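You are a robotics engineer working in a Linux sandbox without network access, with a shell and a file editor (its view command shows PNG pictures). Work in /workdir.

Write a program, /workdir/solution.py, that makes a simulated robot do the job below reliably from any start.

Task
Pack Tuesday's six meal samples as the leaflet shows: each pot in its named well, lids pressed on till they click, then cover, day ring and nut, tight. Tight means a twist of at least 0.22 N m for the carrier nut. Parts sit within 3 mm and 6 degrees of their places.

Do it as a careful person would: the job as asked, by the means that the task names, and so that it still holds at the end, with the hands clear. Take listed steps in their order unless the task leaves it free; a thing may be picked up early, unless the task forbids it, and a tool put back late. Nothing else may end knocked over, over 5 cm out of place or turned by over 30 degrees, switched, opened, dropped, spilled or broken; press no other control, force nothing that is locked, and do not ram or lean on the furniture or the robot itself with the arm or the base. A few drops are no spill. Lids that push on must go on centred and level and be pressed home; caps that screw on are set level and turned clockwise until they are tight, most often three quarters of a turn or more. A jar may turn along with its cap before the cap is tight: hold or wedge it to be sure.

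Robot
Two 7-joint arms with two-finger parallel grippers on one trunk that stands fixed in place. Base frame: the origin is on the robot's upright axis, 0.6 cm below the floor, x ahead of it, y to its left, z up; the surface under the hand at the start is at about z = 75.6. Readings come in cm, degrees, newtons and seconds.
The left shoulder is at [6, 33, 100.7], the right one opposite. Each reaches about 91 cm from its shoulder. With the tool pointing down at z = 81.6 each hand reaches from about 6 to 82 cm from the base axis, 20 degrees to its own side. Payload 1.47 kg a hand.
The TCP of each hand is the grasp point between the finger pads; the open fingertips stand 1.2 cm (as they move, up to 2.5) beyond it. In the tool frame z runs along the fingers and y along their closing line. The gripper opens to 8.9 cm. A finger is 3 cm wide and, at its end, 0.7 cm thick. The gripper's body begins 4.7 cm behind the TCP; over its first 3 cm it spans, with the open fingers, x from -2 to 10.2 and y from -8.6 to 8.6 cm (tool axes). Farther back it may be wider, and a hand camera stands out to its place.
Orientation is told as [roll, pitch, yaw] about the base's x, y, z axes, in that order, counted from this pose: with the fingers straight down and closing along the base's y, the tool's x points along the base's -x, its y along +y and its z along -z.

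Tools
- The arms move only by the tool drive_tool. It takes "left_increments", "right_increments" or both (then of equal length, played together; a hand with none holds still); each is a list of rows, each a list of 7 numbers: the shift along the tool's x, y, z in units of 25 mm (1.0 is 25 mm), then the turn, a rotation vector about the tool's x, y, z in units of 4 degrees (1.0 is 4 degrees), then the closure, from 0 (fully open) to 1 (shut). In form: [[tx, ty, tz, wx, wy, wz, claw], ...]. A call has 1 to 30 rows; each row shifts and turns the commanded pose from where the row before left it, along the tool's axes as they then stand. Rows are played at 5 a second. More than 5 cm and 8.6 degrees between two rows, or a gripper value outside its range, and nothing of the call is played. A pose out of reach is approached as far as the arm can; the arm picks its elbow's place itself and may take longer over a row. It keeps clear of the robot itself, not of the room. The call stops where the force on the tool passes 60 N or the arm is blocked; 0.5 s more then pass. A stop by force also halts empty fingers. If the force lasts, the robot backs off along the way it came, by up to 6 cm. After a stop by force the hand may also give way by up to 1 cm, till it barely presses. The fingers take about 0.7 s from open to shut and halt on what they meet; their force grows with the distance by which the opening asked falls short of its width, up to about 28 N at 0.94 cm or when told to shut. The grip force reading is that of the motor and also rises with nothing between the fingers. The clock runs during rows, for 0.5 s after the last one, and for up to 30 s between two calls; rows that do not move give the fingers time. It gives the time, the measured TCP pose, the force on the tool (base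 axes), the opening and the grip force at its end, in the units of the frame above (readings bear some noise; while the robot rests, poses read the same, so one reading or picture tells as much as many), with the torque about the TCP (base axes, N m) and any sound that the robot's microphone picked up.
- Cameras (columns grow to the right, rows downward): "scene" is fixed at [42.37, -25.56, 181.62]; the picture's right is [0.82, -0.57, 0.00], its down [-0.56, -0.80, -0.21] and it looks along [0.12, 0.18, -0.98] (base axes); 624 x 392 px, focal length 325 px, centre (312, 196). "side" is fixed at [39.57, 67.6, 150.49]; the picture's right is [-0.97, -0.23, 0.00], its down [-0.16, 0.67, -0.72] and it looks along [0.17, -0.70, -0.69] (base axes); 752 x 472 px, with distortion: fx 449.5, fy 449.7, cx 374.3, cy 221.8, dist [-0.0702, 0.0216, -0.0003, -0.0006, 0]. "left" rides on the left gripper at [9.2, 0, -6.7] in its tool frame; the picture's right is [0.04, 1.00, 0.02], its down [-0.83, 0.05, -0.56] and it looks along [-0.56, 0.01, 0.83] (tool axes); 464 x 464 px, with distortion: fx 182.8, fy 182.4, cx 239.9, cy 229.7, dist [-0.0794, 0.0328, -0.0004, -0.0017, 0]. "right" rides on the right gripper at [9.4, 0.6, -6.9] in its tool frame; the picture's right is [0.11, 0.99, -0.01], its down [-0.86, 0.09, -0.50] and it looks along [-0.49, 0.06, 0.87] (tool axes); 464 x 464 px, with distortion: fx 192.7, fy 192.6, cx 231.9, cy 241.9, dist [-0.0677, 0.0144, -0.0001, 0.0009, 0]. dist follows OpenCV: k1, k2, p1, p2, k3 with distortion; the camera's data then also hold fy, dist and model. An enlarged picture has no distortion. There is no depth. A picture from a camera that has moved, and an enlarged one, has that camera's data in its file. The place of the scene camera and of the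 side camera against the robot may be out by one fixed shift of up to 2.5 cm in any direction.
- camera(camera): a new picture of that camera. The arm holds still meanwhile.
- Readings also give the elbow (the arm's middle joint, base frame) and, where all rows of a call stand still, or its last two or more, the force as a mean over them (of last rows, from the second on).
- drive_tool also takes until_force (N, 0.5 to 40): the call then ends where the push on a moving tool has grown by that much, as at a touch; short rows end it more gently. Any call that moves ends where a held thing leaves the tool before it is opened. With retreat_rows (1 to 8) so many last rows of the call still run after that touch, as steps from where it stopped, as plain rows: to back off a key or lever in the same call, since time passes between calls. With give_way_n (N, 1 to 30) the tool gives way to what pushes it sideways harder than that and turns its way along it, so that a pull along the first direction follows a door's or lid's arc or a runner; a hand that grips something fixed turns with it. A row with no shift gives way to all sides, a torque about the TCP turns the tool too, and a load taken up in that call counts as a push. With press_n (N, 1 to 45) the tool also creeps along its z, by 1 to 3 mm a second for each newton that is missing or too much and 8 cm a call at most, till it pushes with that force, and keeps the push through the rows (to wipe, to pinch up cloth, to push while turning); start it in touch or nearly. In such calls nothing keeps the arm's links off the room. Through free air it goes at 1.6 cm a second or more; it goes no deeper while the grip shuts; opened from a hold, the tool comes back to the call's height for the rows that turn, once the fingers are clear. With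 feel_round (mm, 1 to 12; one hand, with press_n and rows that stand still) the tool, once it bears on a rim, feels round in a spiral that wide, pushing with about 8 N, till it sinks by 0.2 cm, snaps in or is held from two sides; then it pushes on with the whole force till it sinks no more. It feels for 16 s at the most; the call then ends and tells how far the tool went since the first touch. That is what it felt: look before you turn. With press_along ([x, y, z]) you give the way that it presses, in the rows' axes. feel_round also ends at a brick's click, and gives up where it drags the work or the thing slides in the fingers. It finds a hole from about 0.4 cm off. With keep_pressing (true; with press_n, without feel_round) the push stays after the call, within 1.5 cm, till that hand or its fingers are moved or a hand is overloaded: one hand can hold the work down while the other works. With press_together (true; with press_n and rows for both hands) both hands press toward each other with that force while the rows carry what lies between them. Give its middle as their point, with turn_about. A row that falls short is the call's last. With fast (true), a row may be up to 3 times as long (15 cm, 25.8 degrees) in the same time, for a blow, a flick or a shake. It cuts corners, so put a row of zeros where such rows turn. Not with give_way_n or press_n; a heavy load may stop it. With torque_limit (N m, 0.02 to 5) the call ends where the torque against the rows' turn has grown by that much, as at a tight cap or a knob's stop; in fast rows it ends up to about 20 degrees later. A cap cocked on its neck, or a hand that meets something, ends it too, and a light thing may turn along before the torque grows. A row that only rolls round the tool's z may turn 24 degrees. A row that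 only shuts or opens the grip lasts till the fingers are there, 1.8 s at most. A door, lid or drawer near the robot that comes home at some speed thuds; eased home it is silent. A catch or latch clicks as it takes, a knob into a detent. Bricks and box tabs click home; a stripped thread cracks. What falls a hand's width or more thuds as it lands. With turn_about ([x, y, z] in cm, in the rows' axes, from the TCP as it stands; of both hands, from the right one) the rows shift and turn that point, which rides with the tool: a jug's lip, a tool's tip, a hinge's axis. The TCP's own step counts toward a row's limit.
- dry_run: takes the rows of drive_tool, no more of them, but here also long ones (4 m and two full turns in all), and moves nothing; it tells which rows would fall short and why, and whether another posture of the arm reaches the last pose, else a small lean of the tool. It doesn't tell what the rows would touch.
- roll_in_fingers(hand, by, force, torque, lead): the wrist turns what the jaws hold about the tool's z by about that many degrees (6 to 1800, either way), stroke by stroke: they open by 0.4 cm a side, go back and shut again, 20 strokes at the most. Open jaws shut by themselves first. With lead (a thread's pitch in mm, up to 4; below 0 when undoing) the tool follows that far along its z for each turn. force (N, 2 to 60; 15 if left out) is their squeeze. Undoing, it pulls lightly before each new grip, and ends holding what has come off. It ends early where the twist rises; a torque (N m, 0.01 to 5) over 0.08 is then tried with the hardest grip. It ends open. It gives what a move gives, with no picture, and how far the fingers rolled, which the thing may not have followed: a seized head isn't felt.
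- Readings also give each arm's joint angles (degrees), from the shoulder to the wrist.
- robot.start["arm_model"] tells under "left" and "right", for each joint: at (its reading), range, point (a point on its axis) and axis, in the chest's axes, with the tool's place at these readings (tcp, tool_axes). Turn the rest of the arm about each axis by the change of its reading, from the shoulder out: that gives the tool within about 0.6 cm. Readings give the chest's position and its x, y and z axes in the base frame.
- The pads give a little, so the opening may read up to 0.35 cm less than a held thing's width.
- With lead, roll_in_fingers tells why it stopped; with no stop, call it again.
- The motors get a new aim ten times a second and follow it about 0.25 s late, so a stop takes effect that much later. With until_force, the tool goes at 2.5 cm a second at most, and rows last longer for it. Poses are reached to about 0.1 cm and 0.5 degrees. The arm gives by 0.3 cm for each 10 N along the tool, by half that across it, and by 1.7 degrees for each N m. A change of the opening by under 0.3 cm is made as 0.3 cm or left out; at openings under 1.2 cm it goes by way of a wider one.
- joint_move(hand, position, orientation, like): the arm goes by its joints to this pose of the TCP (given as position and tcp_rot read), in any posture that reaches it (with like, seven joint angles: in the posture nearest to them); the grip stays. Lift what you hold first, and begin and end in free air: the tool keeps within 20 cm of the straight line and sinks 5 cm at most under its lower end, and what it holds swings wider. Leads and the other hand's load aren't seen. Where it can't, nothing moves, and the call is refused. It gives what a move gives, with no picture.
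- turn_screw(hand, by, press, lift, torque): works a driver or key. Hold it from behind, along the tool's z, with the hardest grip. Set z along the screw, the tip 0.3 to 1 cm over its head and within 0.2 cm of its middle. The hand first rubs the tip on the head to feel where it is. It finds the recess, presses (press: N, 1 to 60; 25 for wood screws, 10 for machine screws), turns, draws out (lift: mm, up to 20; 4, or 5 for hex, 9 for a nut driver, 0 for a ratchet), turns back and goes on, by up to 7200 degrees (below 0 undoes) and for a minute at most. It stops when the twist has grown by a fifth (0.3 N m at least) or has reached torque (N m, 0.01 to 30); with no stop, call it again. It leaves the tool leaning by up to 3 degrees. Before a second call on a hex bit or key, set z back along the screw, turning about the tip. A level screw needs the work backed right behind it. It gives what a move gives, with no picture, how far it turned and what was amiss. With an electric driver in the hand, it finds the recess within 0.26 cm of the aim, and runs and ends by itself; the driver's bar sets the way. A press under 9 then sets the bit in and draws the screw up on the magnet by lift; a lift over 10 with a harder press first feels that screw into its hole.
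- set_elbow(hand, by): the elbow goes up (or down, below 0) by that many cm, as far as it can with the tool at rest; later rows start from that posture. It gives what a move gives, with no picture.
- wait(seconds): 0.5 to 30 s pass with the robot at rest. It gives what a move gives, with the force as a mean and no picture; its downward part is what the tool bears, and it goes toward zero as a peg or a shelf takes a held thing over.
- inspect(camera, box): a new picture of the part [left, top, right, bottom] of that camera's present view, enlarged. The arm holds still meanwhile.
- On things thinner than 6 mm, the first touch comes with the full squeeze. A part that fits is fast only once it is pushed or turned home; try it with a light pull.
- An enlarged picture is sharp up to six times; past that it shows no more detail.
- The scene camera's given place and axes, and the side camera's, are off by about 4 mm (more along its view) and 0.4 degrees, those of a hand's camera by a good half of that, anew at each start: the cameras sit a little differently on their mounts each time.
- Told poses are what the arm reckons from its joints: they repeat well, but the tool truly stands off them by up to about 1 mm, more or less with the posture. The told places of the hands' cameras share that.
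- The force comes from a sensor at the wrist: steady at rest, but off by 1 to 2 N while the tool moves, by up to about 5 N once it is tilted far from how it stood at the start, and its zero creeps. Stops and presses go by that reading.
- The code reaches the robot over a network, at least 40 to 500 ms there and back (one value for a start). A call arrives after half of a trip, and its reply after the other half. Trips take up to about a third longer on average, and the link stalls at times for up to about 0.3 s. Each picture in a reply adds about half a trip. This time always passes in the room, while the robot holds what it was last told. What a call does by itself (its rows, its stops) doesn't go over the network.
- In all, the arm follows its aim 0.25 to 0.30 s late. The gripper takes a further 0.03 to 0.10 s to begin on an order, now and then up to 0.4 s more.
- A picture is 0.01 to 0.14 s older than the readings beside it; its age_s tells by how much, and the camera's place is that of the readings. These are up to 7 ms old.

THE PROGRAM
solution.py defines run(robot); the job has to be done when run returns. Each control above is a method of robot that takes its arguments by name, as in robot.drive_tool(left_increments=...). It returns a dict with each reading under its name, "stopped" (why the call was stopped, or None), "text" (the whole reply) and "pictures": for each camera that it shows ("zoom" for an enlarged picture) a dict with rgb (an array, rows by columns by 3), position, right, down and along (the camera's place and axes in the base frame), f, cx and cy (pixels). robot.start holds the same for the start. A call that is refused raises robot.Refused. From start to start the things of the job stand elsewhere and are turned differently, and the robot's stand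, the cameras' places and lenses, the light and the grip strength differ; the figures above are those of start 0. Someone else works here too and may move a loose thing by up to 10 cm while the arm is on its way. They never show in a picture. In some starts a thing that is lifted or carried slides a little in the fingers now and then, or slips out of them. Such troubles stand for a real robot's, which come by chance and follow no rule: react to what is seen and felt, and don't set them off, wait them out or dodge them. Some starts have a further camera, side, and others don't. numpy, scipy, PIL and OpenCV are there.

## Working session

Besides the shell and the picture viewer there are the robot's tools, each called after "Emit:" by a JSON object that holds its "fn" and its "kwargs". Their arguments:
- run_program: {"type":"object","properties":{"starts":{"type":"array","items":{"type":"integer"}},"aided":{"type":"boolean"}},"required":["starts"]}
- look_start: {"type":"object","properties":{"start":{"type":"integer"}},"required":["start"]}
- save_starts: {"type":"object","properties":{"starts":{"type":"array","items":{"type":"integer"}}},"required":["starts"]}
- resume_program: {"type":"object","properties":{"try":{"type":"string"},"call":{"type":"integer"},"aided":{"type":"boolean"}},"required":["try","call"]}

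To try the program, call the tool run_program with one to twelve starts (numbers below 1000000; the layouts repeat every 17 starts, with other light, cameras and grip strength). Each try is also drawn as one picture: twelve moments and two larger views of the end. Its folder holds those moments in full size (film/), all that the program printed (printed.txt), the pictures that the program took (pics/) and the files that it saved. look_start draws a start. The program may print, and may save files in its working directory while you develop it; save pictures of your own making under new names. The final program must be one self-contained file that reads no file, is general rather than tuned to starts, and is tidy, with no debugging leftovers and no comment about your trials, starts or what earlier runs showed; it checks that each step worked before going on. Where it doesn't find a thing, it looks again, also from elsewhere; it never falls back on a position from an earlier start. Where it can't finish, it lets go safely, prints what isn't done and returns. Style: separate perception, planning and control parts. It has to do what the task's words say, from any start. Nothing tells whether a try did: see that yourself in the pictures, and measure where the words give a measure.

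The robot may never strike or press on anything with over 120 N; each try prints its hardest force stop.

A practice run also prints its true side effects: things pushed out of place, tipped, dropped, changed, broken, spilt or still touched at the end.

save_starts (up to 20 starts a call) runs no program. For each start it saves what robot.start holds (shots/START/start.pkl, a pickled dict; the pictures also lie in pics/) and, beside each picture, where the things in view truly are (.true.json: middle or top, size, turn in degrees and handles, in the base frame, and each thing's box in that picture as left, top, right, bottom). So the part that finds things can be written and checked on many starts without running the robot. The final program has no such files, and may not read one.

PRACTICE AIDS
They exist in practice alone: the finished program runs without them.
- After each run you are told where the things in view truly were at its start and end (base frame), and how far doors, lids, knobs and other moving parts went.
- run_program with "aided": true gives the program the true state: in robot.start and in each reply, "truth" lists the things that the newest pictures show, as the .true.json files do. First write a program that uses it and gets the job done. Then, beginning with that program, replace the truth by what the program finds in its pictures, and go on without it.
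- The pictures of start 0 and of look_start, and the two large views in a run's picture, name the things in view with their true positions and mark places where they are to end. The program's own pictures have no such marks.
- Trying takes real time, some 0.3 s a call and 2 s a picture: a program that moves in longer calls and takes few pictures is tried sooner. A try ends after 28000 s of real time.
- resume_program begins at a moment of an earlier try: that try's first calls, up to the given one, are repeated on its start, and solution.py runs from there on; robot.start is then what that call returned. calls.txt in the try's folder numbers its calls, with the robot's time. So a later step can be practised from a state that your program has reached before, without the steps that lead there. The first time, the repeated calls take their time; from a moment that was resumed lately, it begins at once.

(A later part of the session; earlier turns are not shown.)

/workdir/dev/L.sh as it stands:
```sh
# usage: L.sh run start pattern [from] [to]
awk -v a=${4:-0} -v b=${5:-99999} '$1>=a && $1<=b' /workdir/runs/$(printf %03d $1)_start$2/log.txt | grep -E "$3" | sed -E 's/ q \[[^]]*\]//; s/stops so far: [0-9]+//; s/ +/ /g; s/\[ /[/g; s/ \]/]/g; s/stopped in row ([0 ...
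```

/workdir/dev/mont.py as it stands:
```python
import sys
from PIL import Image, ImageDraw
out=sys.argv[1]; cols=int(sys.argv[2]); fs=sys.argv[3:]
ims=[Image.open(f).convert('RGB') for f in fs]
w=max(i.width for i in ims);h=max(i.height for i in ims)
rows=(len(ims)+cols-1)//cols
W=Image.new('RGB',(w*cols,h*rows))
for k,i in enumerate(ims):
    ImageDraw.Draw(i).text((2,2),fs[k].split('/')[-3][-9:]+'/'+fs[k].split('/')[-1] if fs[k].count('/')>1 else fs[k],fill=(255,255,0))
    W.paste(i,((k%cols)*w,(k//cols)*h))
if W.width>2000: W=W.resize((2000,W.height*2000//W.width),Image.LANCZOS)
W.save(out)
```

Emit:
{"fn": "run_program", "kwargs": {"starts": [170000,340001,510006,680007,850012,17015,34009,68004,85001,119012]}}

```text
start 170000: the program ran to its end; ended at 1085 s after 467 calls; force stops 0; side effects: none; picture: runs/036_start170000/film.png
truly, at the start (base frame, cm): sample carrier middle [62.3, -3.1, 81.9], turned -98.0 degrees; soup sample pot middle [59.2, -29.2, 79.1], turned -14.0 degrees; stew sample pot middle [62.4, 28.2, 79.1], turned 115.0 degrees; peas sample pot middle [61.2, 21.2, 79.1], turned 69.0 degrees; mash sample pot middle [57.7, -19.3, 79.1], turned 122.0 degrees; carrots sample pot middle [59.5, 13.5, 79.1], turned 99.0 degrees; berries sample pot middle [59.6, -36.0, 79.1], turned -124.0 degrees; carrier cover middle [74.6, 16.6, 77.0], turned 121.0 degrees; tuesday ring middle [66.3, -29.8, 76.7], turned -25.0 degrees; sample lid middle [52.7, 16.2, 76.9], turned -68.0 degrees; sample lid middle [51.9, 33.0, 76.9], turned -55.0 degrees; sample lid middle [54.1, 24.0, 76.9], turned -26.0 degrees; sample lid middle [47.2, -37.1, 76.9], turned -76.0 degrees; sample lid middle [48.4, -20.2, 76.9], turned -153.0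 degrees; sample lid middle [48.8, -29.7, 76.9], turned -55.0 degrees; carrier nut middle [77.0, -22.6, 77.0], turned -87.0 degrees
truly, at the end (base frame, cm): sample carrier middle [62.3, -3.1, 81.9], turned -99.0 degrees; soup sample pot middle [63.2, 4.1, 79.8], turned 16.0 degrees; stew sample pot middle [69.0, -0.6, 79.8], turned 85.0 degrees; peas sample pot middle [67.9, -7.8, 79.8], turned 161.0 degrees; mash sample pot middle [61.0, -10.4, 79.8], turned 150.0 degrees; carrots sample pot middle [55.3, -5.8, 79.8], turned 87.0 degrees; berries sample pot middle [56.4, 1.4, 79.8], turned -79.0 degrees; carrier cover middle [62.2, -3.1, 84.3], turned 124.0 degrees; tuesday ring middle [62.2, -3.1, 85.9], turned -1.0 degrees; sample lid middle [69.0, -0.6, 82.4], turned -15.0 degrees; sample lid middle [61.0, -10.4, 82.4], turned 169.0 degrees; sample lid middle [63.2, 4.1, 82.4], turned -80.0 degrees; sample lid middle [55.3, -5.8, 82.4], turned 7.0 degrees; sample lid middle [67.9, -7.8, 82.4], turned 111.0 degrees; sample lid middle [56.4, 1.4, 82.4], turned -45.0 degrees; carrier nut middle [62.3, -3.1, 87.5], turned -99.0 degrees
265 Setback: the berries pot slipped out of the right hand.
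1028 Setback: the nut isn't on the post.
1085 All is packed, every lid clicked and the nut took 0.40 N m.

start 340001: the program ran to its end; ended at 1013 s after 435 calls; force stops 0; side effects: none; picture: runs/036_start340001/film.png
truly, at the start (base frame, cm): sample carrier middle [57.4, 19.5, 80.0], turned -73.0 degrees; soup sample pot middle [50.1, 1.3, 77.4], turned -102.0 degrees; stew sample pot middle [50.7, -6.5, 77.4], turned -3.0 degrees; peas sample pot middle [47.4, 43.9, 77.4], turned -148.0 degrees; mash sample pot middle [50.8, -14.1, 77.4], turned 36.0 degrees; carrots sample pot middle [49.0, 33.3, 77.4], turned 83.0 degrees; berries sample pot middle [49.1, 50.5, 77.4], turned -39.0 degrees; carrier cover middle [59.6, 43.7, 75.6], turned -35.0 degrees; tuesday ring middle [61.3, -5.5, 75.3], turned 168.0 degrees; sample lid middle [42.4, 33.2, 75.5], turned 136.0 degrees; sample lid middle [39.8, 50.8, 75.5], turned 106.0 degrees; sample lid middle [41.1, 40.8, 75.5], turned -74.0 degrees; sample lid middle [43.4, -14.9, 75.5], turned 3.0 degrees; sample lid middle [42.5, 1.8, 75.5], turned 146.0 degrees; sample lid middle [42.3, -6.3, 75.5], turned -116.0 degrees; carrier nut middle [66.9, 0.6, 75.6], turned 176.0 degrees
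truly, at the end (base frame, cm): sample carrier middle [57.4, 19.5, 80.0], turned -72.0 degrees; soup sample pot middle [55.3, 25.9, 78.1], turned -20.0 degrees; stew sample pot middle [61.8, 24.4, 78.1], turned 21.0 degrees; peas sample pot middle [63.9, 18.1, 78.1], turned 134.0 degrees; mash sample pot middle [59.3, 13.0, 78.1], turned 43.0 degrees; carrots sample pot middle [52.8, 14.5, 78.1], turned 77.0 degrees; berries sample pot middle [50.7, 20.9, 78.1], turned -86.0 degrees; carrier cover middle [57.3, 19.5, 82.3], turned -71.0 degrees; tuesday ring middle [57.3, 19.5, 83.7], turned 157.0 degrees; sample lid middle [55.3, 25.9, 80.5], turned 68.0 degrees; sample lid middle [50.7, 20.9, 80.5], turned 72.0 degrees; sample lid middle [61.8, 24.4, 80.5], turned -25.0 degrees; sample lid middle [52.8, 14.5, 80.5], turned 3.0 degrees; sample lid middle [59.3, 13.0, 80.5], turned 44.0 degrees; sample lid middle [63.9, 18.1, 80.5], turned -111.0 degrees; carrier nut middle [57.4, 19.5, 85.2], turned 124.0 degrees
382 Setback: the lid isn't where it was.
1013 All is packed, every lid clicked and the nut took 0.39 N m.

start 510006: the program ran to its end; ended at 906 s after 429 calls; force stops 0; side effects: none; picture: runs/036_start510006/film.png
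truly, at the start (base frame, cm): sample carrier middle [55.7, 1.1, 81.4], turned -93.0 degrees; soup sample pot middle [52.5, 36.6, 78.5], turned -12.0 degrees; stew sample pot middle [52.3, -14.2, 78.5], turned 152.0 degrees; peas sample pot middle [51.1, 27.0, 78.5], turned -106.0 degrees; mash sample pot middle [49.5, -34.0, 78.5], turned 177.0 degrees; carrots sample pot middle [51.4, 17.5, 78.5], turned 15.0 degrees; berries sample pot middle [50.4, -26.0, 78.5], turned -63.0 degrees; carrier cover middle [66.0, 25.6, 76.5], turned 108.0 degrees; tuesday ring middle [59.1, -25.0, 76.1], turned -69.0 degrees; sample lid middle [43.4, 20.3, 76.3], turned -48.0 degrees; sample lid middle [43.4, 35.1, 76.3], turned -146.0 degrees; sample lid middle [42.6, 27.8, 76.3], turned -100.0 degrees; sample lid middle [40.4, -32.9, 76.3], turned -127.0 degrees; sample lid middle [44.3, -14.8, 76.3], turned 152.0 degrees; sample lid middle [40.9, -22.6, 76.3], turned -34.0 degrees; carrier nut middle [66.5, -21.4, 76.5], turned -81.0 degrees
truly, at the end (base frame, cm): sample carrier middle [55.6, 1.1, 81.4], turned -93.0 degrees; soup sample pot middle [55.8, 8.4, 79.2], turned -71.0 degrees; stew sample pot middle [62.1, 4.4, 79.2], turned -179.0 degrees; peas sample pot middle [61.7, -2.9, 79.2], turned -131.0 degrees; mash sample pot middle [55.1, -6.4, 79.2], turned -135.0 degrees; carrots sample pot middle [48.9, -2.4, 79.2], turned 4.0 degrees; berries sample pot middle [49.2, 5.2, 79.2], turned -33.0 degrees; carrier cover middle [55.6, 1.0, 83.8], turned 84.0 degrees; tuesday ring middle [55.5, 1.0, 85.4], turned -45.0 degrees; sample lid middle [62.1, 4.4, 81.9], turned -90.0 degrees; sample lid middle [49.2, 5.2, 81.9], turned -140.0 degrees; sample lid middle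 [48.9, -2.4, 81.9], turned -160.0 degrees; sample lid middle [55.1, -6.4, 81.9], turned 5.0 degrees; sample lid middle [61.7, -2.9, 81.9], turned 134.0 degrees; sample lid middle [55.8, 8.4, 81.9], turned -35.0 degrees; carrier nut middle [55.6, 1.1, 87.0], turned 96.0 degrees
220 Setback: the berries pot isn't where it was.
906 All is packed, every lid clicked and the nut took 0.38 N m.

start 680007: the program ran to its end; ended at 926 s after 402 calls; force stops 0; side effects: none; picture: runs/036_start680007/film.png
truly, at the start (base frame, cm): sample carrier middle [62.6, 14.9, 82.3], turned -87.0 degrees; soup sample pot middle [59.1, 30.6, 79.5], turned 74.0 degrees; stew sample pot middle [56.8, 47.4, 79.5], turned -49.0 degrees; peas sample pot middle [60.0, -0.9, 79.5], turned 52.0 degrees; mash sample pot middle [61.2, -18.7, 79.5], turned 69.0 degrees; carrots sample pot middle [61.8, -10.1, 79.5], turned 1.0 degrees; berries sample pot middle [55.9, 38.2, 79.5], turned -95.0 degrees; carrier cover middle [70.3, 41.3, 77.4], turned 101.0 degrees; tuesday ring middle [71.5, -9.3, 77.1], turned -150.0 degrees; sample lid middle [49.4, 30.9, 77.3], turned -153.0 degrees; sample lid middle [46.9, 47.9, 77.3], turned -30.0 degrees; sample lid middle [47.7, 38.1, 77.3], turned 111.0 degrees; sample lid middle [52.8, -20.7, 77.3], turned 116.0 degrees; sample lid middle [50.4, -2.7, 77.3], turned 27.0 degrees; sample lid middle [53.8, -10.6, 77.3], turned 96.0 degrees; carrier nut middle [76.6, -4.4, 77.4], turned 110.0 degrees
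truly, at the end (base frame, cm): sample carrier middle [62.6, 14.9, 82.3], turned -87.0 degrees; soup sample pot middle [62.1, 22.3, 80.2], turned 128.0 degrees; stew sample pot middle [68.7, 18.9, 80.2], turned -73.0 degrees; peas sample pot middle [69.1, 11.6, 80.2], turned 58.0 degrees; mash sample pot middle [62.9, 7.4, 80.2], turned -38.0 degrees; carrots sample pot middle [56.3, 10.7, 80.2], turned -26.0 degrees; berries sample pot middle [55.8, 18.3, 80.2], turned -132.0 degrees; carrier cover middle [62.6, 14.9, 84.8], turned 77.0 degrees; tuesday ring middle [62.5, 15.0, 86.4], turned -97.0 degrees; sample lid middle [68.7, 18.9, 82.9], turned -141.0 degrees; sample lid middle [55.8, 18.3, 82.9], turned -126.0 degrees; sample lid middle [62.1, 22.3, 82.9], turned -39.0 degrees; sample lid middle [56.3, 10.7, 82.9], turned 110.0 degrees; sample lid middle [62.9, 7.4, 82.9], turned -80.0 degrees; sample lid middle [69.1, 11.6, 82.9], turned 120.0 degrees; carrier nut middle [62.6, 14.9, 88.0], turned -114.0 degrees
926 All is packed, every lid clicked and the nut took 0.45 N m.

start 850012: the program ran to its end; ended at 802 s after 403 calls; force stops 0; side effects: none; picture: runs/036_start850012/film.png
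truly, at the start (base frame, cm): sample carrier middle [56.9, 16.1, 81.4], turned -90.0 degrees; soup sample pot middle [54.8, 47.1, 78.9], turned -116.0 degrees; stew sample pot middle [57.1, -17.7, 78.9], turned 140.0 degrees; peas sample pot middle [55.9, -11.8, 78.9], turned -125.0 degrees; mash sample pot middle [56.6, 33.4, 78.9], turned -11.0 degrees; carrots sample pot middle [58.0, -6.3, 78.9], turned -36.0 degrees; berries sample pot middle [54.0, 40.9, 78.9], turned -18.0 degrees; carrier cover middle [65.9, 43.2, 77.1], turned -28.0 degrees; tuesday ring middle [62.5, -11.5, 76.9], turned -71.0 degrees; sample lid middle [48.5, 30.8, 77.0], turned -37.0 degrees; sample lid middle [48.2, 45.0, 77.0], turned 0.0 degrees; sample lid middle [46.7, 38.4, 77.0], turned -54.0 degrees; sample lid middle [48.3, -19.7, 77.0], turned 84.0 degrees; sample lid middle [50.5, -3.0, 77.0], turned 65.0 degrees; sample lid middle [47.6, -12.4, 77.0], turned -59.0 degrees; carrier nut middle [72.0, -8.9, 77.1], turned 137.0 degrees
truly, at the end (base frame, cm): sample carrier middle [56.9, 16.1, 81.4], turned -90.0 degrees; soup sample pot middle [56.7, 22.5, 79.6], turned -87.0 degrees; stew sample pot middle [62.3, 19.3, 79.6], turned -154.0 degrees; peas sample pot middle [62.4, 13.0, 79.6], turned -172.0 degrees; mash sample pot middle [56.8, 9.6, 79.6], turned -65.0 degrees; carrots sample pot middle [51.3, 12.8, 79.6], turned -12.0 degrees; berries sample pot middle [51.2, 19.3, 79.6], turned -78.0 degrees; carrier cover middle [56.9, 16.1, 83.5], turned -52.0 degrees; tuesday ring middle [56.8, 16.0, 84.9], turned -11.0 degrees; sample lid middle [51.3, 12.8, 81.9], turned 48.0 degrees; sample lid middle [62.3, 19.3, 81.9], turned 18.0 degrees; sample lid middle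 [56.7, 22.5, 81.9], turned -85.0 degrees; sample lid middle [56.8, 9.6, 81.9], turned -145.0 degrees; sample lid middle [62.4, 13.0, 81.9], turned 29.0 degrees; sample lid middle [51.2, 19.3, 81.9], turned -11.0 degrees; carrier nut middle [56.9, 16.1, 86.3], turned 25.0 degrees
802 All is packed, every lid clicked and the nut took 0.42 N m.

start 17015: the program ran to its end; ended at 990 s after 416 calls; force stops 0; side effects: none; picture: runs/036_start17015/film.png
truly, at the start (base frame, cm): sample carrier middle [66.0, 10.1, 80.4], turned -106.0 degrees; soup sample pot middle [62.9, -17.3, 77.9], turned 99.0 degrees; stew sample pot middle [57.4, 34.2, 77.9], turned -174.0 degrees; peas sample pot middle [61.4, 39.7, 77.9], turned 133.0 degrees; mash sample pot middle [56.4, 27.7, 77.9], turned -176.0 degrees; carrots sample pot middle [65.0, -25.1, 77.9], turned -15.0 degrees; berries sample pot middle [59.5, -10.3, 77.9], turned -122.0 degrees; carrier cover middle [70.3, 32.6, 76.2], turned -7.0 degrees; tuesday ring middle [69.8, -15.1, 75.9], turned 112.0 degrees; sample lid middle [49.7, 27.1, 76.0], turned 146.0 degrees; sample lid middle [49.9, 42.4, 76.0], turned 76.0 degrees; sample lid middle [50.3, 35.3, 76.0], turned -158.0 degrees; sample lid middle [56.7, -25.4, 76.0], turned 116.0 degrees; sample lid middle [51.2, -11.9, 76.0], turned 107.0 degrees; sample lid middle [55.5, -18.8, 76.0], turned 74.0 degrees; carrier nut middle [74.8, -10.0, 76.2], turned 177.0 degrees
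truly, at the end (base frame, cm): sample carrier middle [66.0, 10.1, 80.4], turned -106.0 degrees; soup sample pot middle [67.7, 16.2, 78.6], turned -145.0 degrees; stew sample pot middle [72.1, 11.7, 78.6], turned 180.0 degrees; peas sample pot middle [70.5, 5.5, 78.6], turned -179.0 degrees; mash sample pot middle [64.1, 3.9, 78.6], turned 119.0 degrees; carrots sample pot middle [59.7, 8.5, 78.6], turned -70.0 degrees; berries sample pot middle [61.5, 14.7, 78.6], turned -115.0 degrees; carrier cover middle [65.9, 10.0, 82.5], turned -30.0 degrees; tuesday ring middle [65.9, 10.0, 83.9], turned 173.0 degrees; sample lid middle [72.1, 11.7, 80.9], turned -135.0 degrees; sample lid middle [64.1, 3.9, 80.9], turned 0.0 degrees; sample lid middle [67.7, 16.2, 80.9], turned 155.0 degrees; sample lid middle [61.5, 14.7, 80.9], turned 40.0 degrees; sample lid middle [59.7, 8.5, 80.9], turned 41.0 degrees; sample lid middle [70.5, 5.5, 80.9], turned 2.0 degrees; carrier nut middle [66.0, 10.1, 85.3], turned 38.0 degrees
990 All is packed, every lid clicked and the nut took 0.42 N m.

start 34009: the program ran to its end; ended at 858 s after 390 calls; force stops 0; side effects: none; picture: runs/036_start34009/film.png
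truly, at the start (base frame, cm): sample carrier middle [65.6, 12.2, 82.2], turned -85.0 degrees; soup sample pot middle [62.9, -3.7, 79.4], turned -175.0 degrees; stew sample pot middle [60.8, 28.6, 79.4], turned -136.0 degrees; peas sample pot middle [63.3, 38.9, 79.4], turned 121.0 degrees; mash sample pot middle [60.9, 48.4, 79.4], turned 131.0 degrees; carrots sample pot middle [62.0, -12.4, 79.4], turned -135.0 degrees; berries sample pot middle [63.0, -20.1, 79.4], turned -87.0 degrees; carrier cover middle [74.3, 36.5, 77.4], turned -177.0 degrees; tuesday ring middle [69.6, -12.7, 77.1], turned 172.0 degrees; sample lid middle [54.1, 30.3, 77.3], turned -61.0 degrees; sample lid middle [53.9, 46.3, 77.3], turned -170.0 degrees; sample lid middle [54.7, 39.1, 77.3], turned -44.0 degrees; sample lid middle [55.7, -20.9, 77.3], turned -6.0 degrees; sample lid middle [53.3, -5.3, 77.3], turned -37.0 degrees; sample lid middle [52.1, -13.0, 77.3], turned 84.0 degrees; carrier nut middle [76.0, -9.5, 77.4], turned -153.0 degrees
truly, at the end (base frame, cm): sample carrier middle [65.3, 12.2, 82.2], turned -86.0 degrees; soup sample pot middle [64.7, 19.4, 80.1], turned -92.0 degrees; stew sample pot middle [71.1, 16.2, 80.1], turned -142.0 degrees; peas sample pot middle [71.6, 9.2, 80.1], turned 54.0 degrees; mash sample pot middle [65.7, 5.1, 80.1], turned 72.0 degrees; carrots sample pot middle [59.3, 8.2, 80.1], turned -167.0 degrees; berries sample pot middle [58.8, 15.4, 80.1], turned -14.0 degrees; carrier cover middle [65.2, 12.2, 84.5], turned 159.0 degrees; tuesday ring middle [65.2, 12.2, 86.1], turned -122.0 degrees; sample lid middle [71.6, 9.2, 82.7], turned -121.0 degrees; sample lid middle [65.7, 5.1, 82.7], turned 118.0 degrees; sample lid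 middle [64.7, 19.4, 82.7], turned -105.0 degrees; sample lid middle [59.3, 8.2, 82.7], turned -24.0 degrees; sample lid middle [71.1, 16.2, 82.7], turned -14.0 degrees; sample lid middle [58.8, 15.4, 82.7], turned 120.0 degrees; carrier nut middle [65.3, 12.2, 87.6], turned -51.0 degrees
858 All is packed, every lid clicked and the nut took 0.41 N m.

start 68004: the program ran to its end; ended at 949 s after 411 calls; force stops 0; side effects: none; picture: runs/036_start68004/film.png
truly, at the start (base frame, cm): sample carrier middle [64.9, 6.5, 81.2], turned -86.0 degrees; soup sample pot middle [60.9, -21.1, 78.4], turned 126.0 degrees; stew sample pot middle [62.0, -29.9, 78.4], turned 34.0 degrees; peas sample pot middle [64.7, 39.1, 78.4], turned 1.0 degrees; mash sample pot middle [64.5, 22.9, 78.4], turned 118.0 degrees; carrots sample pot middle [62.0, -13.2, 78.4], turned 123.0 degrees; berries sample pot middle [63.8, 31.3, 78.4], turned -74.0 degrees; carrier cover middle [76.4, 27.0, 76.4], turned -47.0 degrees; tuesday ring middle [69.1, -19.2, 76.1], turned -131.0 degrees; sample lid middle [56.3, 26.1, 76.3], turned -68.0 degrees; sample lid middle [55.9, 41.2, 76.3], turned -159.0 degrees; sample lid middle [55.7, 33.9, 76.3], turned -178.0 degrees; sample lid middle [53.6, -29.3, 76.3], turned 57.0 degrees; sample lid middle [50.6, -10.0, 76.3], turned 106.0 degrees; sample lid middle [51.5, -19.1, 76.3], turned -11.0 degrees; carrier nut middle [77.0, -18.0, 76.4], turned -104.0 degrees
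truly, at the end (base frame, cm): sample carrier middle [64.8, 6.5, 81.2], turned -86.0 degrees; soup sample pot middle [64.2, 13.8, 79.1], turned -179.0 degrees; stew sample pot middle [70.7, 10.6, 79.1], turned -19.0 degrees; peas sample pot middle [71.3, 3.3, 79.1], turned -71.0 degrees; mash sample pot middle [65.2, -0.8, 79.1], turned 75.0 degrees; carrots sample pot middle [58.6, 2.4, 79.1], turned 93.0 degrees; berries sample pot middle [58.2, 9.7, 79.1], turned -98.0 degrees; carrier cover middle [64.9, 6.4, 83.6], turned -23.0 degrees; tuesday ring middle [64.8, 6.5, 85.2], turned -65.0 degrees; sample lid middle [71.3, 3.3, 81.7], turned -122.0 degrees; sample lid middle [58.2, 9.7, 81.7], turned 82.0 degrees; sample lid middle [64.2, 13.8, 81.7], turned 63.0 degrees; sample lid middle [58.6, 2.4, 81.7], turned 69.0 degrees; sample lid middle [65.2, -0.8, 81.7], turned -16.0 degrees; sample lid middle [70.7, 10.6, 81.7], turned 79.0 degrees; carrier nut middle [64.8, 6.5, 86.8], turned -154.0 degrees
949 All is packed, every lid clicked and the nut took 0.38 N m.

start 85001: the program ran to its end; ended at 1007 s after 415 calls; force stops 0; side effects: none; picture: runs/036_start85001/film.png
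truly, at the start (base frame, cm): sample carrier middle [57.4, 19.5, 80.0], turned -73.0 degrees; soup sample pot middle [50.1, 1.3, 77.4], turned -102.0 degrees; stew sample pot middle [50.7, -6.5, 77.4], turned -3.0 degrees; peas sample pot middle [47.4, 43.9, 77.4], turned -148.0 degrees; mash sample pot middle [50.8, -14.1, 77.4], turned 36.0 degrees; carrots sample pot middle [49.0, 33.3, 77.4], turned 83.0 degrees; berries sample pot middle [49.1, 50.6, 77.4], turned -39.0 degrees; carrier cover middle [59.6, 43.7, 75.6], turned -35.0 degrees; tuesday ring middle [61.3, -5.5, 75.3], turned 168.0 degrees; sample lid middle [42.4, 33.2, 75.5], turned 136.0 degrees; sample lid middle [39.8, 50.8, 75.5], turned 106.0 degrees; sample lid middle [41.1, 40.8, 75.5], turned -74.0 degrees; sample lid middle [43.4, -14.9, 75.5], turned 3.0 degrees; sample lid middle [42.5, 1.8, 75.5], turned 146.0 degrees; sample lid middle [42.3, -6.3, 75.5], turned -116.0 degrees; carrier nut middle [66.9, 0.6, 75.6], turned 176.0 degrees
truly, at the end (base frame, cm): sample carrier middle [57.4, 19.5, 80.0], turned -73.0 degrees; soup sample pot middle [55.3, 25.8, 78.1], turned -13.0 degrees; stew sample pot middle [61.9, 24.3, 78.1], turned 20.0 degrees; peas sample pot middle [63.9, 17.9, 78.1], turned 134.0 degrees; mash sample pot middle [59.3, 13.1, 78.1], turned 42.0 degrees; carrots sample pot middle [52.8, 14.5, 78.1], turned 77.0 degrees; berries sample pot middle [50.8, 21.0, 78.1], turned -88.0 degrees; carrier cover middle [57.4, 19.5, 82.3], turned -64.0 degrees; tuesday ring middle [57.3, 19.5, 83.7], turned 161.0 degrees; sample lid middle [55.3, 25.8, 80.5], turned 70.0 degrees; sample lid middle [50.8, 21.0, 80.5], turned 69.0 degrees; sample lid middle [61.9,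 24.3, 80.5], turned -33.0 degrees; sample lid middle [52.8, 14.5, 80.5], turned -3.0 degrees; sample lid middle [59.3, 13.1, 80.5], turned 44.0 degrees; sample lid middle [63.9, 17.9, 80.5], turned -110.0 degrees; carrier nut middle [57.4, 19.5, 85.2], turned 120.0 degrees
1007 All is packed, every lid clicked and the nut took 0.45 N m.

start 119012: the program ran to its end; ended at 865 s after 420 calls; force stops 0; side effects: none; picture: runs/036_start119012/film.png
truly, at the start (base frame, cm): sample carrier middle [56.9, 16.1, 81.4], turned -90.0 degrees; soup sample pot middle [54.8, 47.1, 78.9], turned -116.0 degrees; stew sample pot middle [57.1, -17.7, 78.9], turned 140.0 degrees; peas sample pot middle [55.9, -11.8, 78.9], turned -125.0 degrees; mash sample pot middle [56.6, 33.4, 78.9], turned -11.0 degrees; carrots sample pot middle [58.0, -6.3, 78.9], turned -36.0 degrees; berries sample pot middle [54.0, 40.9, 78.9], turned -18.0 degrees; carrier cover middle [65.9, 43.2, 77.1], turned -28.0 degrees; tuesday ring middle [62.5, -11.5, 76.9], turned -71.0 degrees; sample lid middle [48.5, 30.8, 77.0], turned -37.0 degrees; sample lid middle [48.2, 45.0, 77.0], turned 0.0 degrees; sample lid middle [46.7, 38.4, 77.0], turned -54.0 degrees; sample lid middle [48.3, -19.7, 77.0], turned 84.0 degrees; sample lid middle [50.5, -3.0, 77.0], turned 65.0 degrees; sample lid middle [47.6, -12.4, 77.0], turned -59.0 degrees; carrier nut middle [72.0, -8.9, 77.1], turned 137.0 degrees
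truly, at the end (base frame, cm): sample carrier middle [56.9, 16.1, 81.4], turned -90.0 degrees; soup sample pot middle [56.7, 22.5, 79.6], turned -80.0 degrees; stew sample pot middle [62.3, 19.3, 79.6], turned -156.0 degrees; peas sample pot middle [62.3, 12.9, 79.6], turned -173.0 degrees; mash sample pot middle [56.8, 9.7, 79.6], turned -63.0 degrees; carrots sample pot middle [51.2, 12.8, 79.6], turned -11.0 degrees; berries sample pot middle [51.2, 19.3, 79.6], turned -78.0 degrees; carrier cover middle [56.9, 16.0, 83.5], turned -52.0 degrees; tuesday ring middle [56.8, 16.1, 84.9], turned -11.0 degrees; sample lid middle [51.2, 12.8, 81.9], turned 59.0 degrees; sample lid middle [62.3, 19.3, 81.9], turned 23.0 degrees; sample lid middle [56.7, 22.5, 81.9], turned -84.0 degrees; sample lid middle [56.8, 9.7, 81.9], turned 90.0 degrees; sample lid middle [62.3, 12.9, 81.9], turned 37.0 degrees; sample lid middle [51.2, 19.3, 81.9], turned -17.0 degrees; carrier nut middle [56.9, 16.1, 86.3], turned 32.0 degrees
533 Setback: the cover isn't where it was.
865 All is packed, every lid clicked and the nut took 0.38 N m.
```

```bash
cd /workdir && W=150 bash dev/L.sh 36 170000 '.' 430 | grep -v "travel<view" ; grep -h "FIT sight_nut" runs/0{24,27,31,36}*/log.txt | grep -oE "sup [0-9.]+" | sort | awk '{printf "%s ",$2}'; echo; grep -h "FIT check_seat nut" runs/0{24,27,31,36}*/log.txt | grep -oE "sup [0-9.]+" | sort | head -20| awk '{printf "%s ",$2}'; python dev/mont.py out/m1.jpg 3 runs/036_start170000/*sight_nut.jpg $(ls runs/036_start170000/*check_seat*.jpg | tail -2)
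```

```text
430 1005 r roll<twist [62.33 -3.15 89.52] F [-0.6 3.3 0.2] Tz 0.11 w 3.31
431 1006 r roll<twist [62.31 -3.16 89.53] F [0.6 1.8 0.1] Tz 0.09 w 3.28
432 1007 r roll<twist [62.28 -3.15 89.53] F [0.2 1. 0.] Tz 0.31 w 3.28
433 1008 r roll<twist [62.28 -3.15 89.53] F [0.4 3.3 0.1] Tz 0.38 w 3.28
434 1010 r set_fingers<screw [62.32 -3.24 89.54] F [-0.2 0.8 0.3] Tz -0.01 w 4.68
435 1011 r shift<tighten_nut [62.27 -3.13 93.03] F [-0.2 0.7 0.2] Tz -0.01 w 4.68
436 1014 r travel<tighten_nut [62.16 -3.34 93.67] F [0. 0. 0.1] Tz -0.01 w 4.68
437 1015 l shift<back_off [58.14 7.43 79.51] F [0.1 -0.2 -0.5] Tz -0.03 w 0.0
438 1019 l feel<back_off [56.48 11.63 86.14] F [0.2 -0.5 -0.3] Tz -0.02 w 0.0
439 1024 l travel<rest [33. 50.03 100.08] F [0. -0.4 -0.1] Tz -0.01 w 0.0
440 1028 l take_rest_posture<rest [32.91 50.01 100.] F [0.1 -0.5 -0.1] Tz -0.01 w 0.0
441 1028 ASM track_carrier<sight_nut [0.02 -0.03 0.02 -0.14] sup 0.85 259 [62.19 -3.14 76.84] 21.6
441 1028 FIT sight_nut nut [-0.04 0.05 0.34 -0. 0. 0.] sup 0.34 116 [62.28 -3.13 87.68]
441 1028 !! Setback: the nut isn't on the post.
441 1028 STEP nut
443 1031 ASM find_assembly<survey [-0.03 -0.04 -0.01 0.03] sup 0.86 321 [62.16 -3.18 76.84] 21.6
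452 1049 r travel<rest [32.87 -49.93 100.11] F [-0.2 0.7 0.2] Tz -0.02 w 8.89
460 1064 SURVEY k 1.003 [62.16 -3.18 76.84] [44.78 -2.42 75.62] -2.5 2 3 of 3 [('Wednesday ring', 67.0, -36.6), ('Monday ring', 67.7, -20.2), ('nut', 
461 1071 l travel<rest [32.98 50. 100.1] F [0.2 -0.6 -0.2] Tz -0.01 w 8.89
462 1075 r travel<look_at_seat [62.34 -3.32 97.36] F [-0.3 0.5 0.3] Tz -0.02 w 8.89
463 1075 ASM track_carrier<check_seat [0.05 -0.01 0.02 -0.42] sup 0.75 261 [62.21 -3.19 76.84] 21.2
463 1075 FIT check_seat nut [-0.08 0.22 -0.22 0. 0. 0.] sup 0.87 116 [62.13 -2.97 86.97]
463 1075 FIT check_seat nut [0.07 0.07 -0.6 0.02 0.94 0.] sup 0.94 116 [62.26 -3.12 86.59]
464 1078 r travel<tighten_nut [62.18 -3.16 93.64] F [-0.4 0.7 0.3] Tz -0.01 w 4.75
465 1078 ASM track_carrier<sight_nut [-0.02 0.07 0.05 0.45] sup 0.78 259 [62.19 -3.12 76.84] 21.6
465 1078 FIT sight_nut nut [0.13 -0.01 -0.69 0. 0. -0.] sup 0.81 116 [62.32 -3.12 86.47]
466 1080 l set_fingers<let_go [32.97 50. 100.1] F [0.1 -0.5 0.] Tz 0.0 w 8.89
467 1085 r travel<rest [33.06 -50.02 100.2] F [-0.4 0.5 0.3] Tz -0.03 w 4.75
467 1085 !! All is packed, every lid clicked and the nut took 0.40 N m.
0.34 0.62 0.64 0.68 0.70 0.74 0.75 0.75 0.76 0.76 0.77 0.77 0.77 0.78 0.78 0.78 0.79 0.80 0.81 0.81 0.81 0.82 0.82 0.82 0.83 0.83 0.83 0.83 0.83 0.83 0.83 0.84 0.84 0.84 0.84 0.84 0.84 0.84 0.84 0.85 0.85 0.85 0.85 0.85 0.85 0.86 0.86 0.86 0.86 0.86 0.86 0.86 0.86 0.86 0.87 0.87 0.87 0.87 0.87 0.87 0.87 0.87 0.87 0.88 0.88 0.88 0.88 0.88 0.88 0.88 0.88 0.88 0.89 0.89 0.89 0.89 0.89 0.89 0.89 0.90 0.90 0.90 0.90 0.90 0.91 0.91 0.91 0.91 0.91 0.91 0.91 0.92 0.92 0.92 0.92 0.93 0.93 0.93 0.94 0.94 0.94 0.94 0.94 0.95 0.95 0.96 0.96 0.96 0.97 
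0.21 0.26 0.30 0.32 0.38 0.39 0.48 0.50 0.52 0.54 0.55 0.55 0.65 0.72 0.74 0.77 0.83 0.83 0.84 0.85 
```

View /workdir/out/m1.jpg

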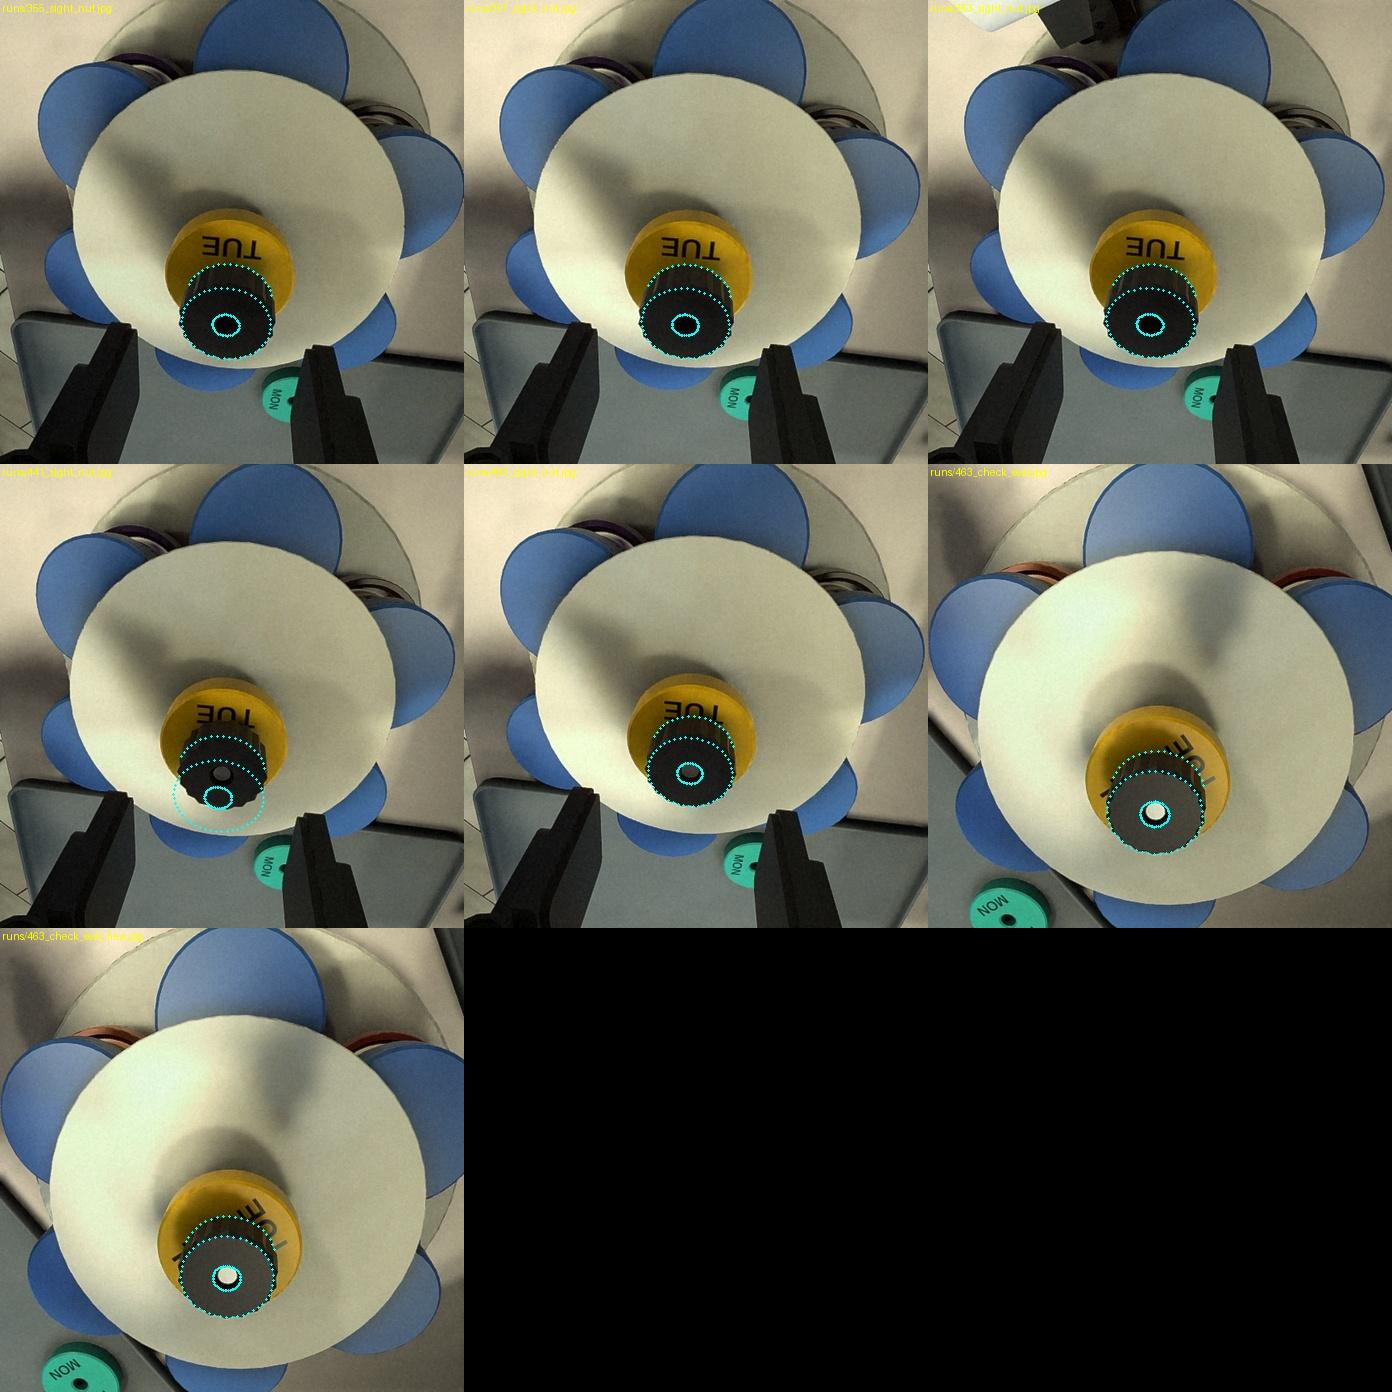

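```bash
cd /workdir && grep -n "def \|^class " src/8_job.py && sed -n '/def sight_nut/,/^    def /p' src/8_job.py
```

```text
6:class Step:
14:    def goal(self, scene):
33:class Packer:
36:    def __init__(self, robot):
44:    def hand_of(self, arm):
47:    def other(self, hand):
52:    def go(self, hand, pose):
64:    def rest(self, hand):
70:    def go_alone(self, hand, pose):
74:    def dip(self, hand, pose):
83:    def viewpoint(self, hand, target, spin, tilt, distance):
91:    def view(self, hand, target, radius, spin, tilt, distance):
97:    def view_wells(self, hand, spin):
108:    def first_sight(self):
110:        def pictures():
124:    def circle_carrier(self, hand):
137:    def touch_plate(self, hand):
154:    def calibrate(self):
177:    def survey(self):
191:            def beside(x, y, z=0.0):
208:    def track_carrier(self, view, blockers=()):
221:    def pick(self, hand, transfer):
237:    def check_grasp(self, hand, view):
245:    def lower(self, hand, goal, depth):
251:    def ease_in(self, hand, goal, depth):
260:    def release(self, hand):
268:    def set_down(self, hand, goal, place):
278:    def insert(self, hand, step, place, rise):
293:    def check_seat(self, hand, step):
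308:    def look_at_seat(self, step):
318:    def seek_missing(self, step, views):
332:    def bring(self, step):
350:    def draw_carrier_near(self):
370:    def lids_home(self):
375:    def press_lid(self, step):
394:    def hold_carrier(self, hand, pose):
402:    def tighten_nut(self):
411:        def nut_shift():
434:    def sight_nut(self, hand):
445:    def screw(self, turner, holder, sweep, opening):
470:    def do(self, step):
490:    def make_safe(self):
505:    def attempt(self, action, *arguments):
518:    def withdraw(self):
523:    def pack(self, steps):
532:def run(robot):
    def sight_nut(self, hand):
        """Finds the nut on its thread from above, and gives its gap to the day ring."""
        view = hand.look(self.scene.packed["nut"].base, 9.0)
        offset = self.track_carrier(view, hand_solids(self.other(hand).pose, self.other(hand).width))
        nut, fit = fit_part([view], self.scene.packed["nut"], ON_THREAD, 0.6)
        if fit.support < CLEAR_FIT:
            del self.scene.packed["nut"]
            raise Setback("the nut isn't on the post")
        self.scene.packed["nut"] = nut
        return (nut.base - offset - self.scene.carrier.on_post(NUT_HOME))[2]

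    def screw(self, turner, holder, sweep, opening):
```

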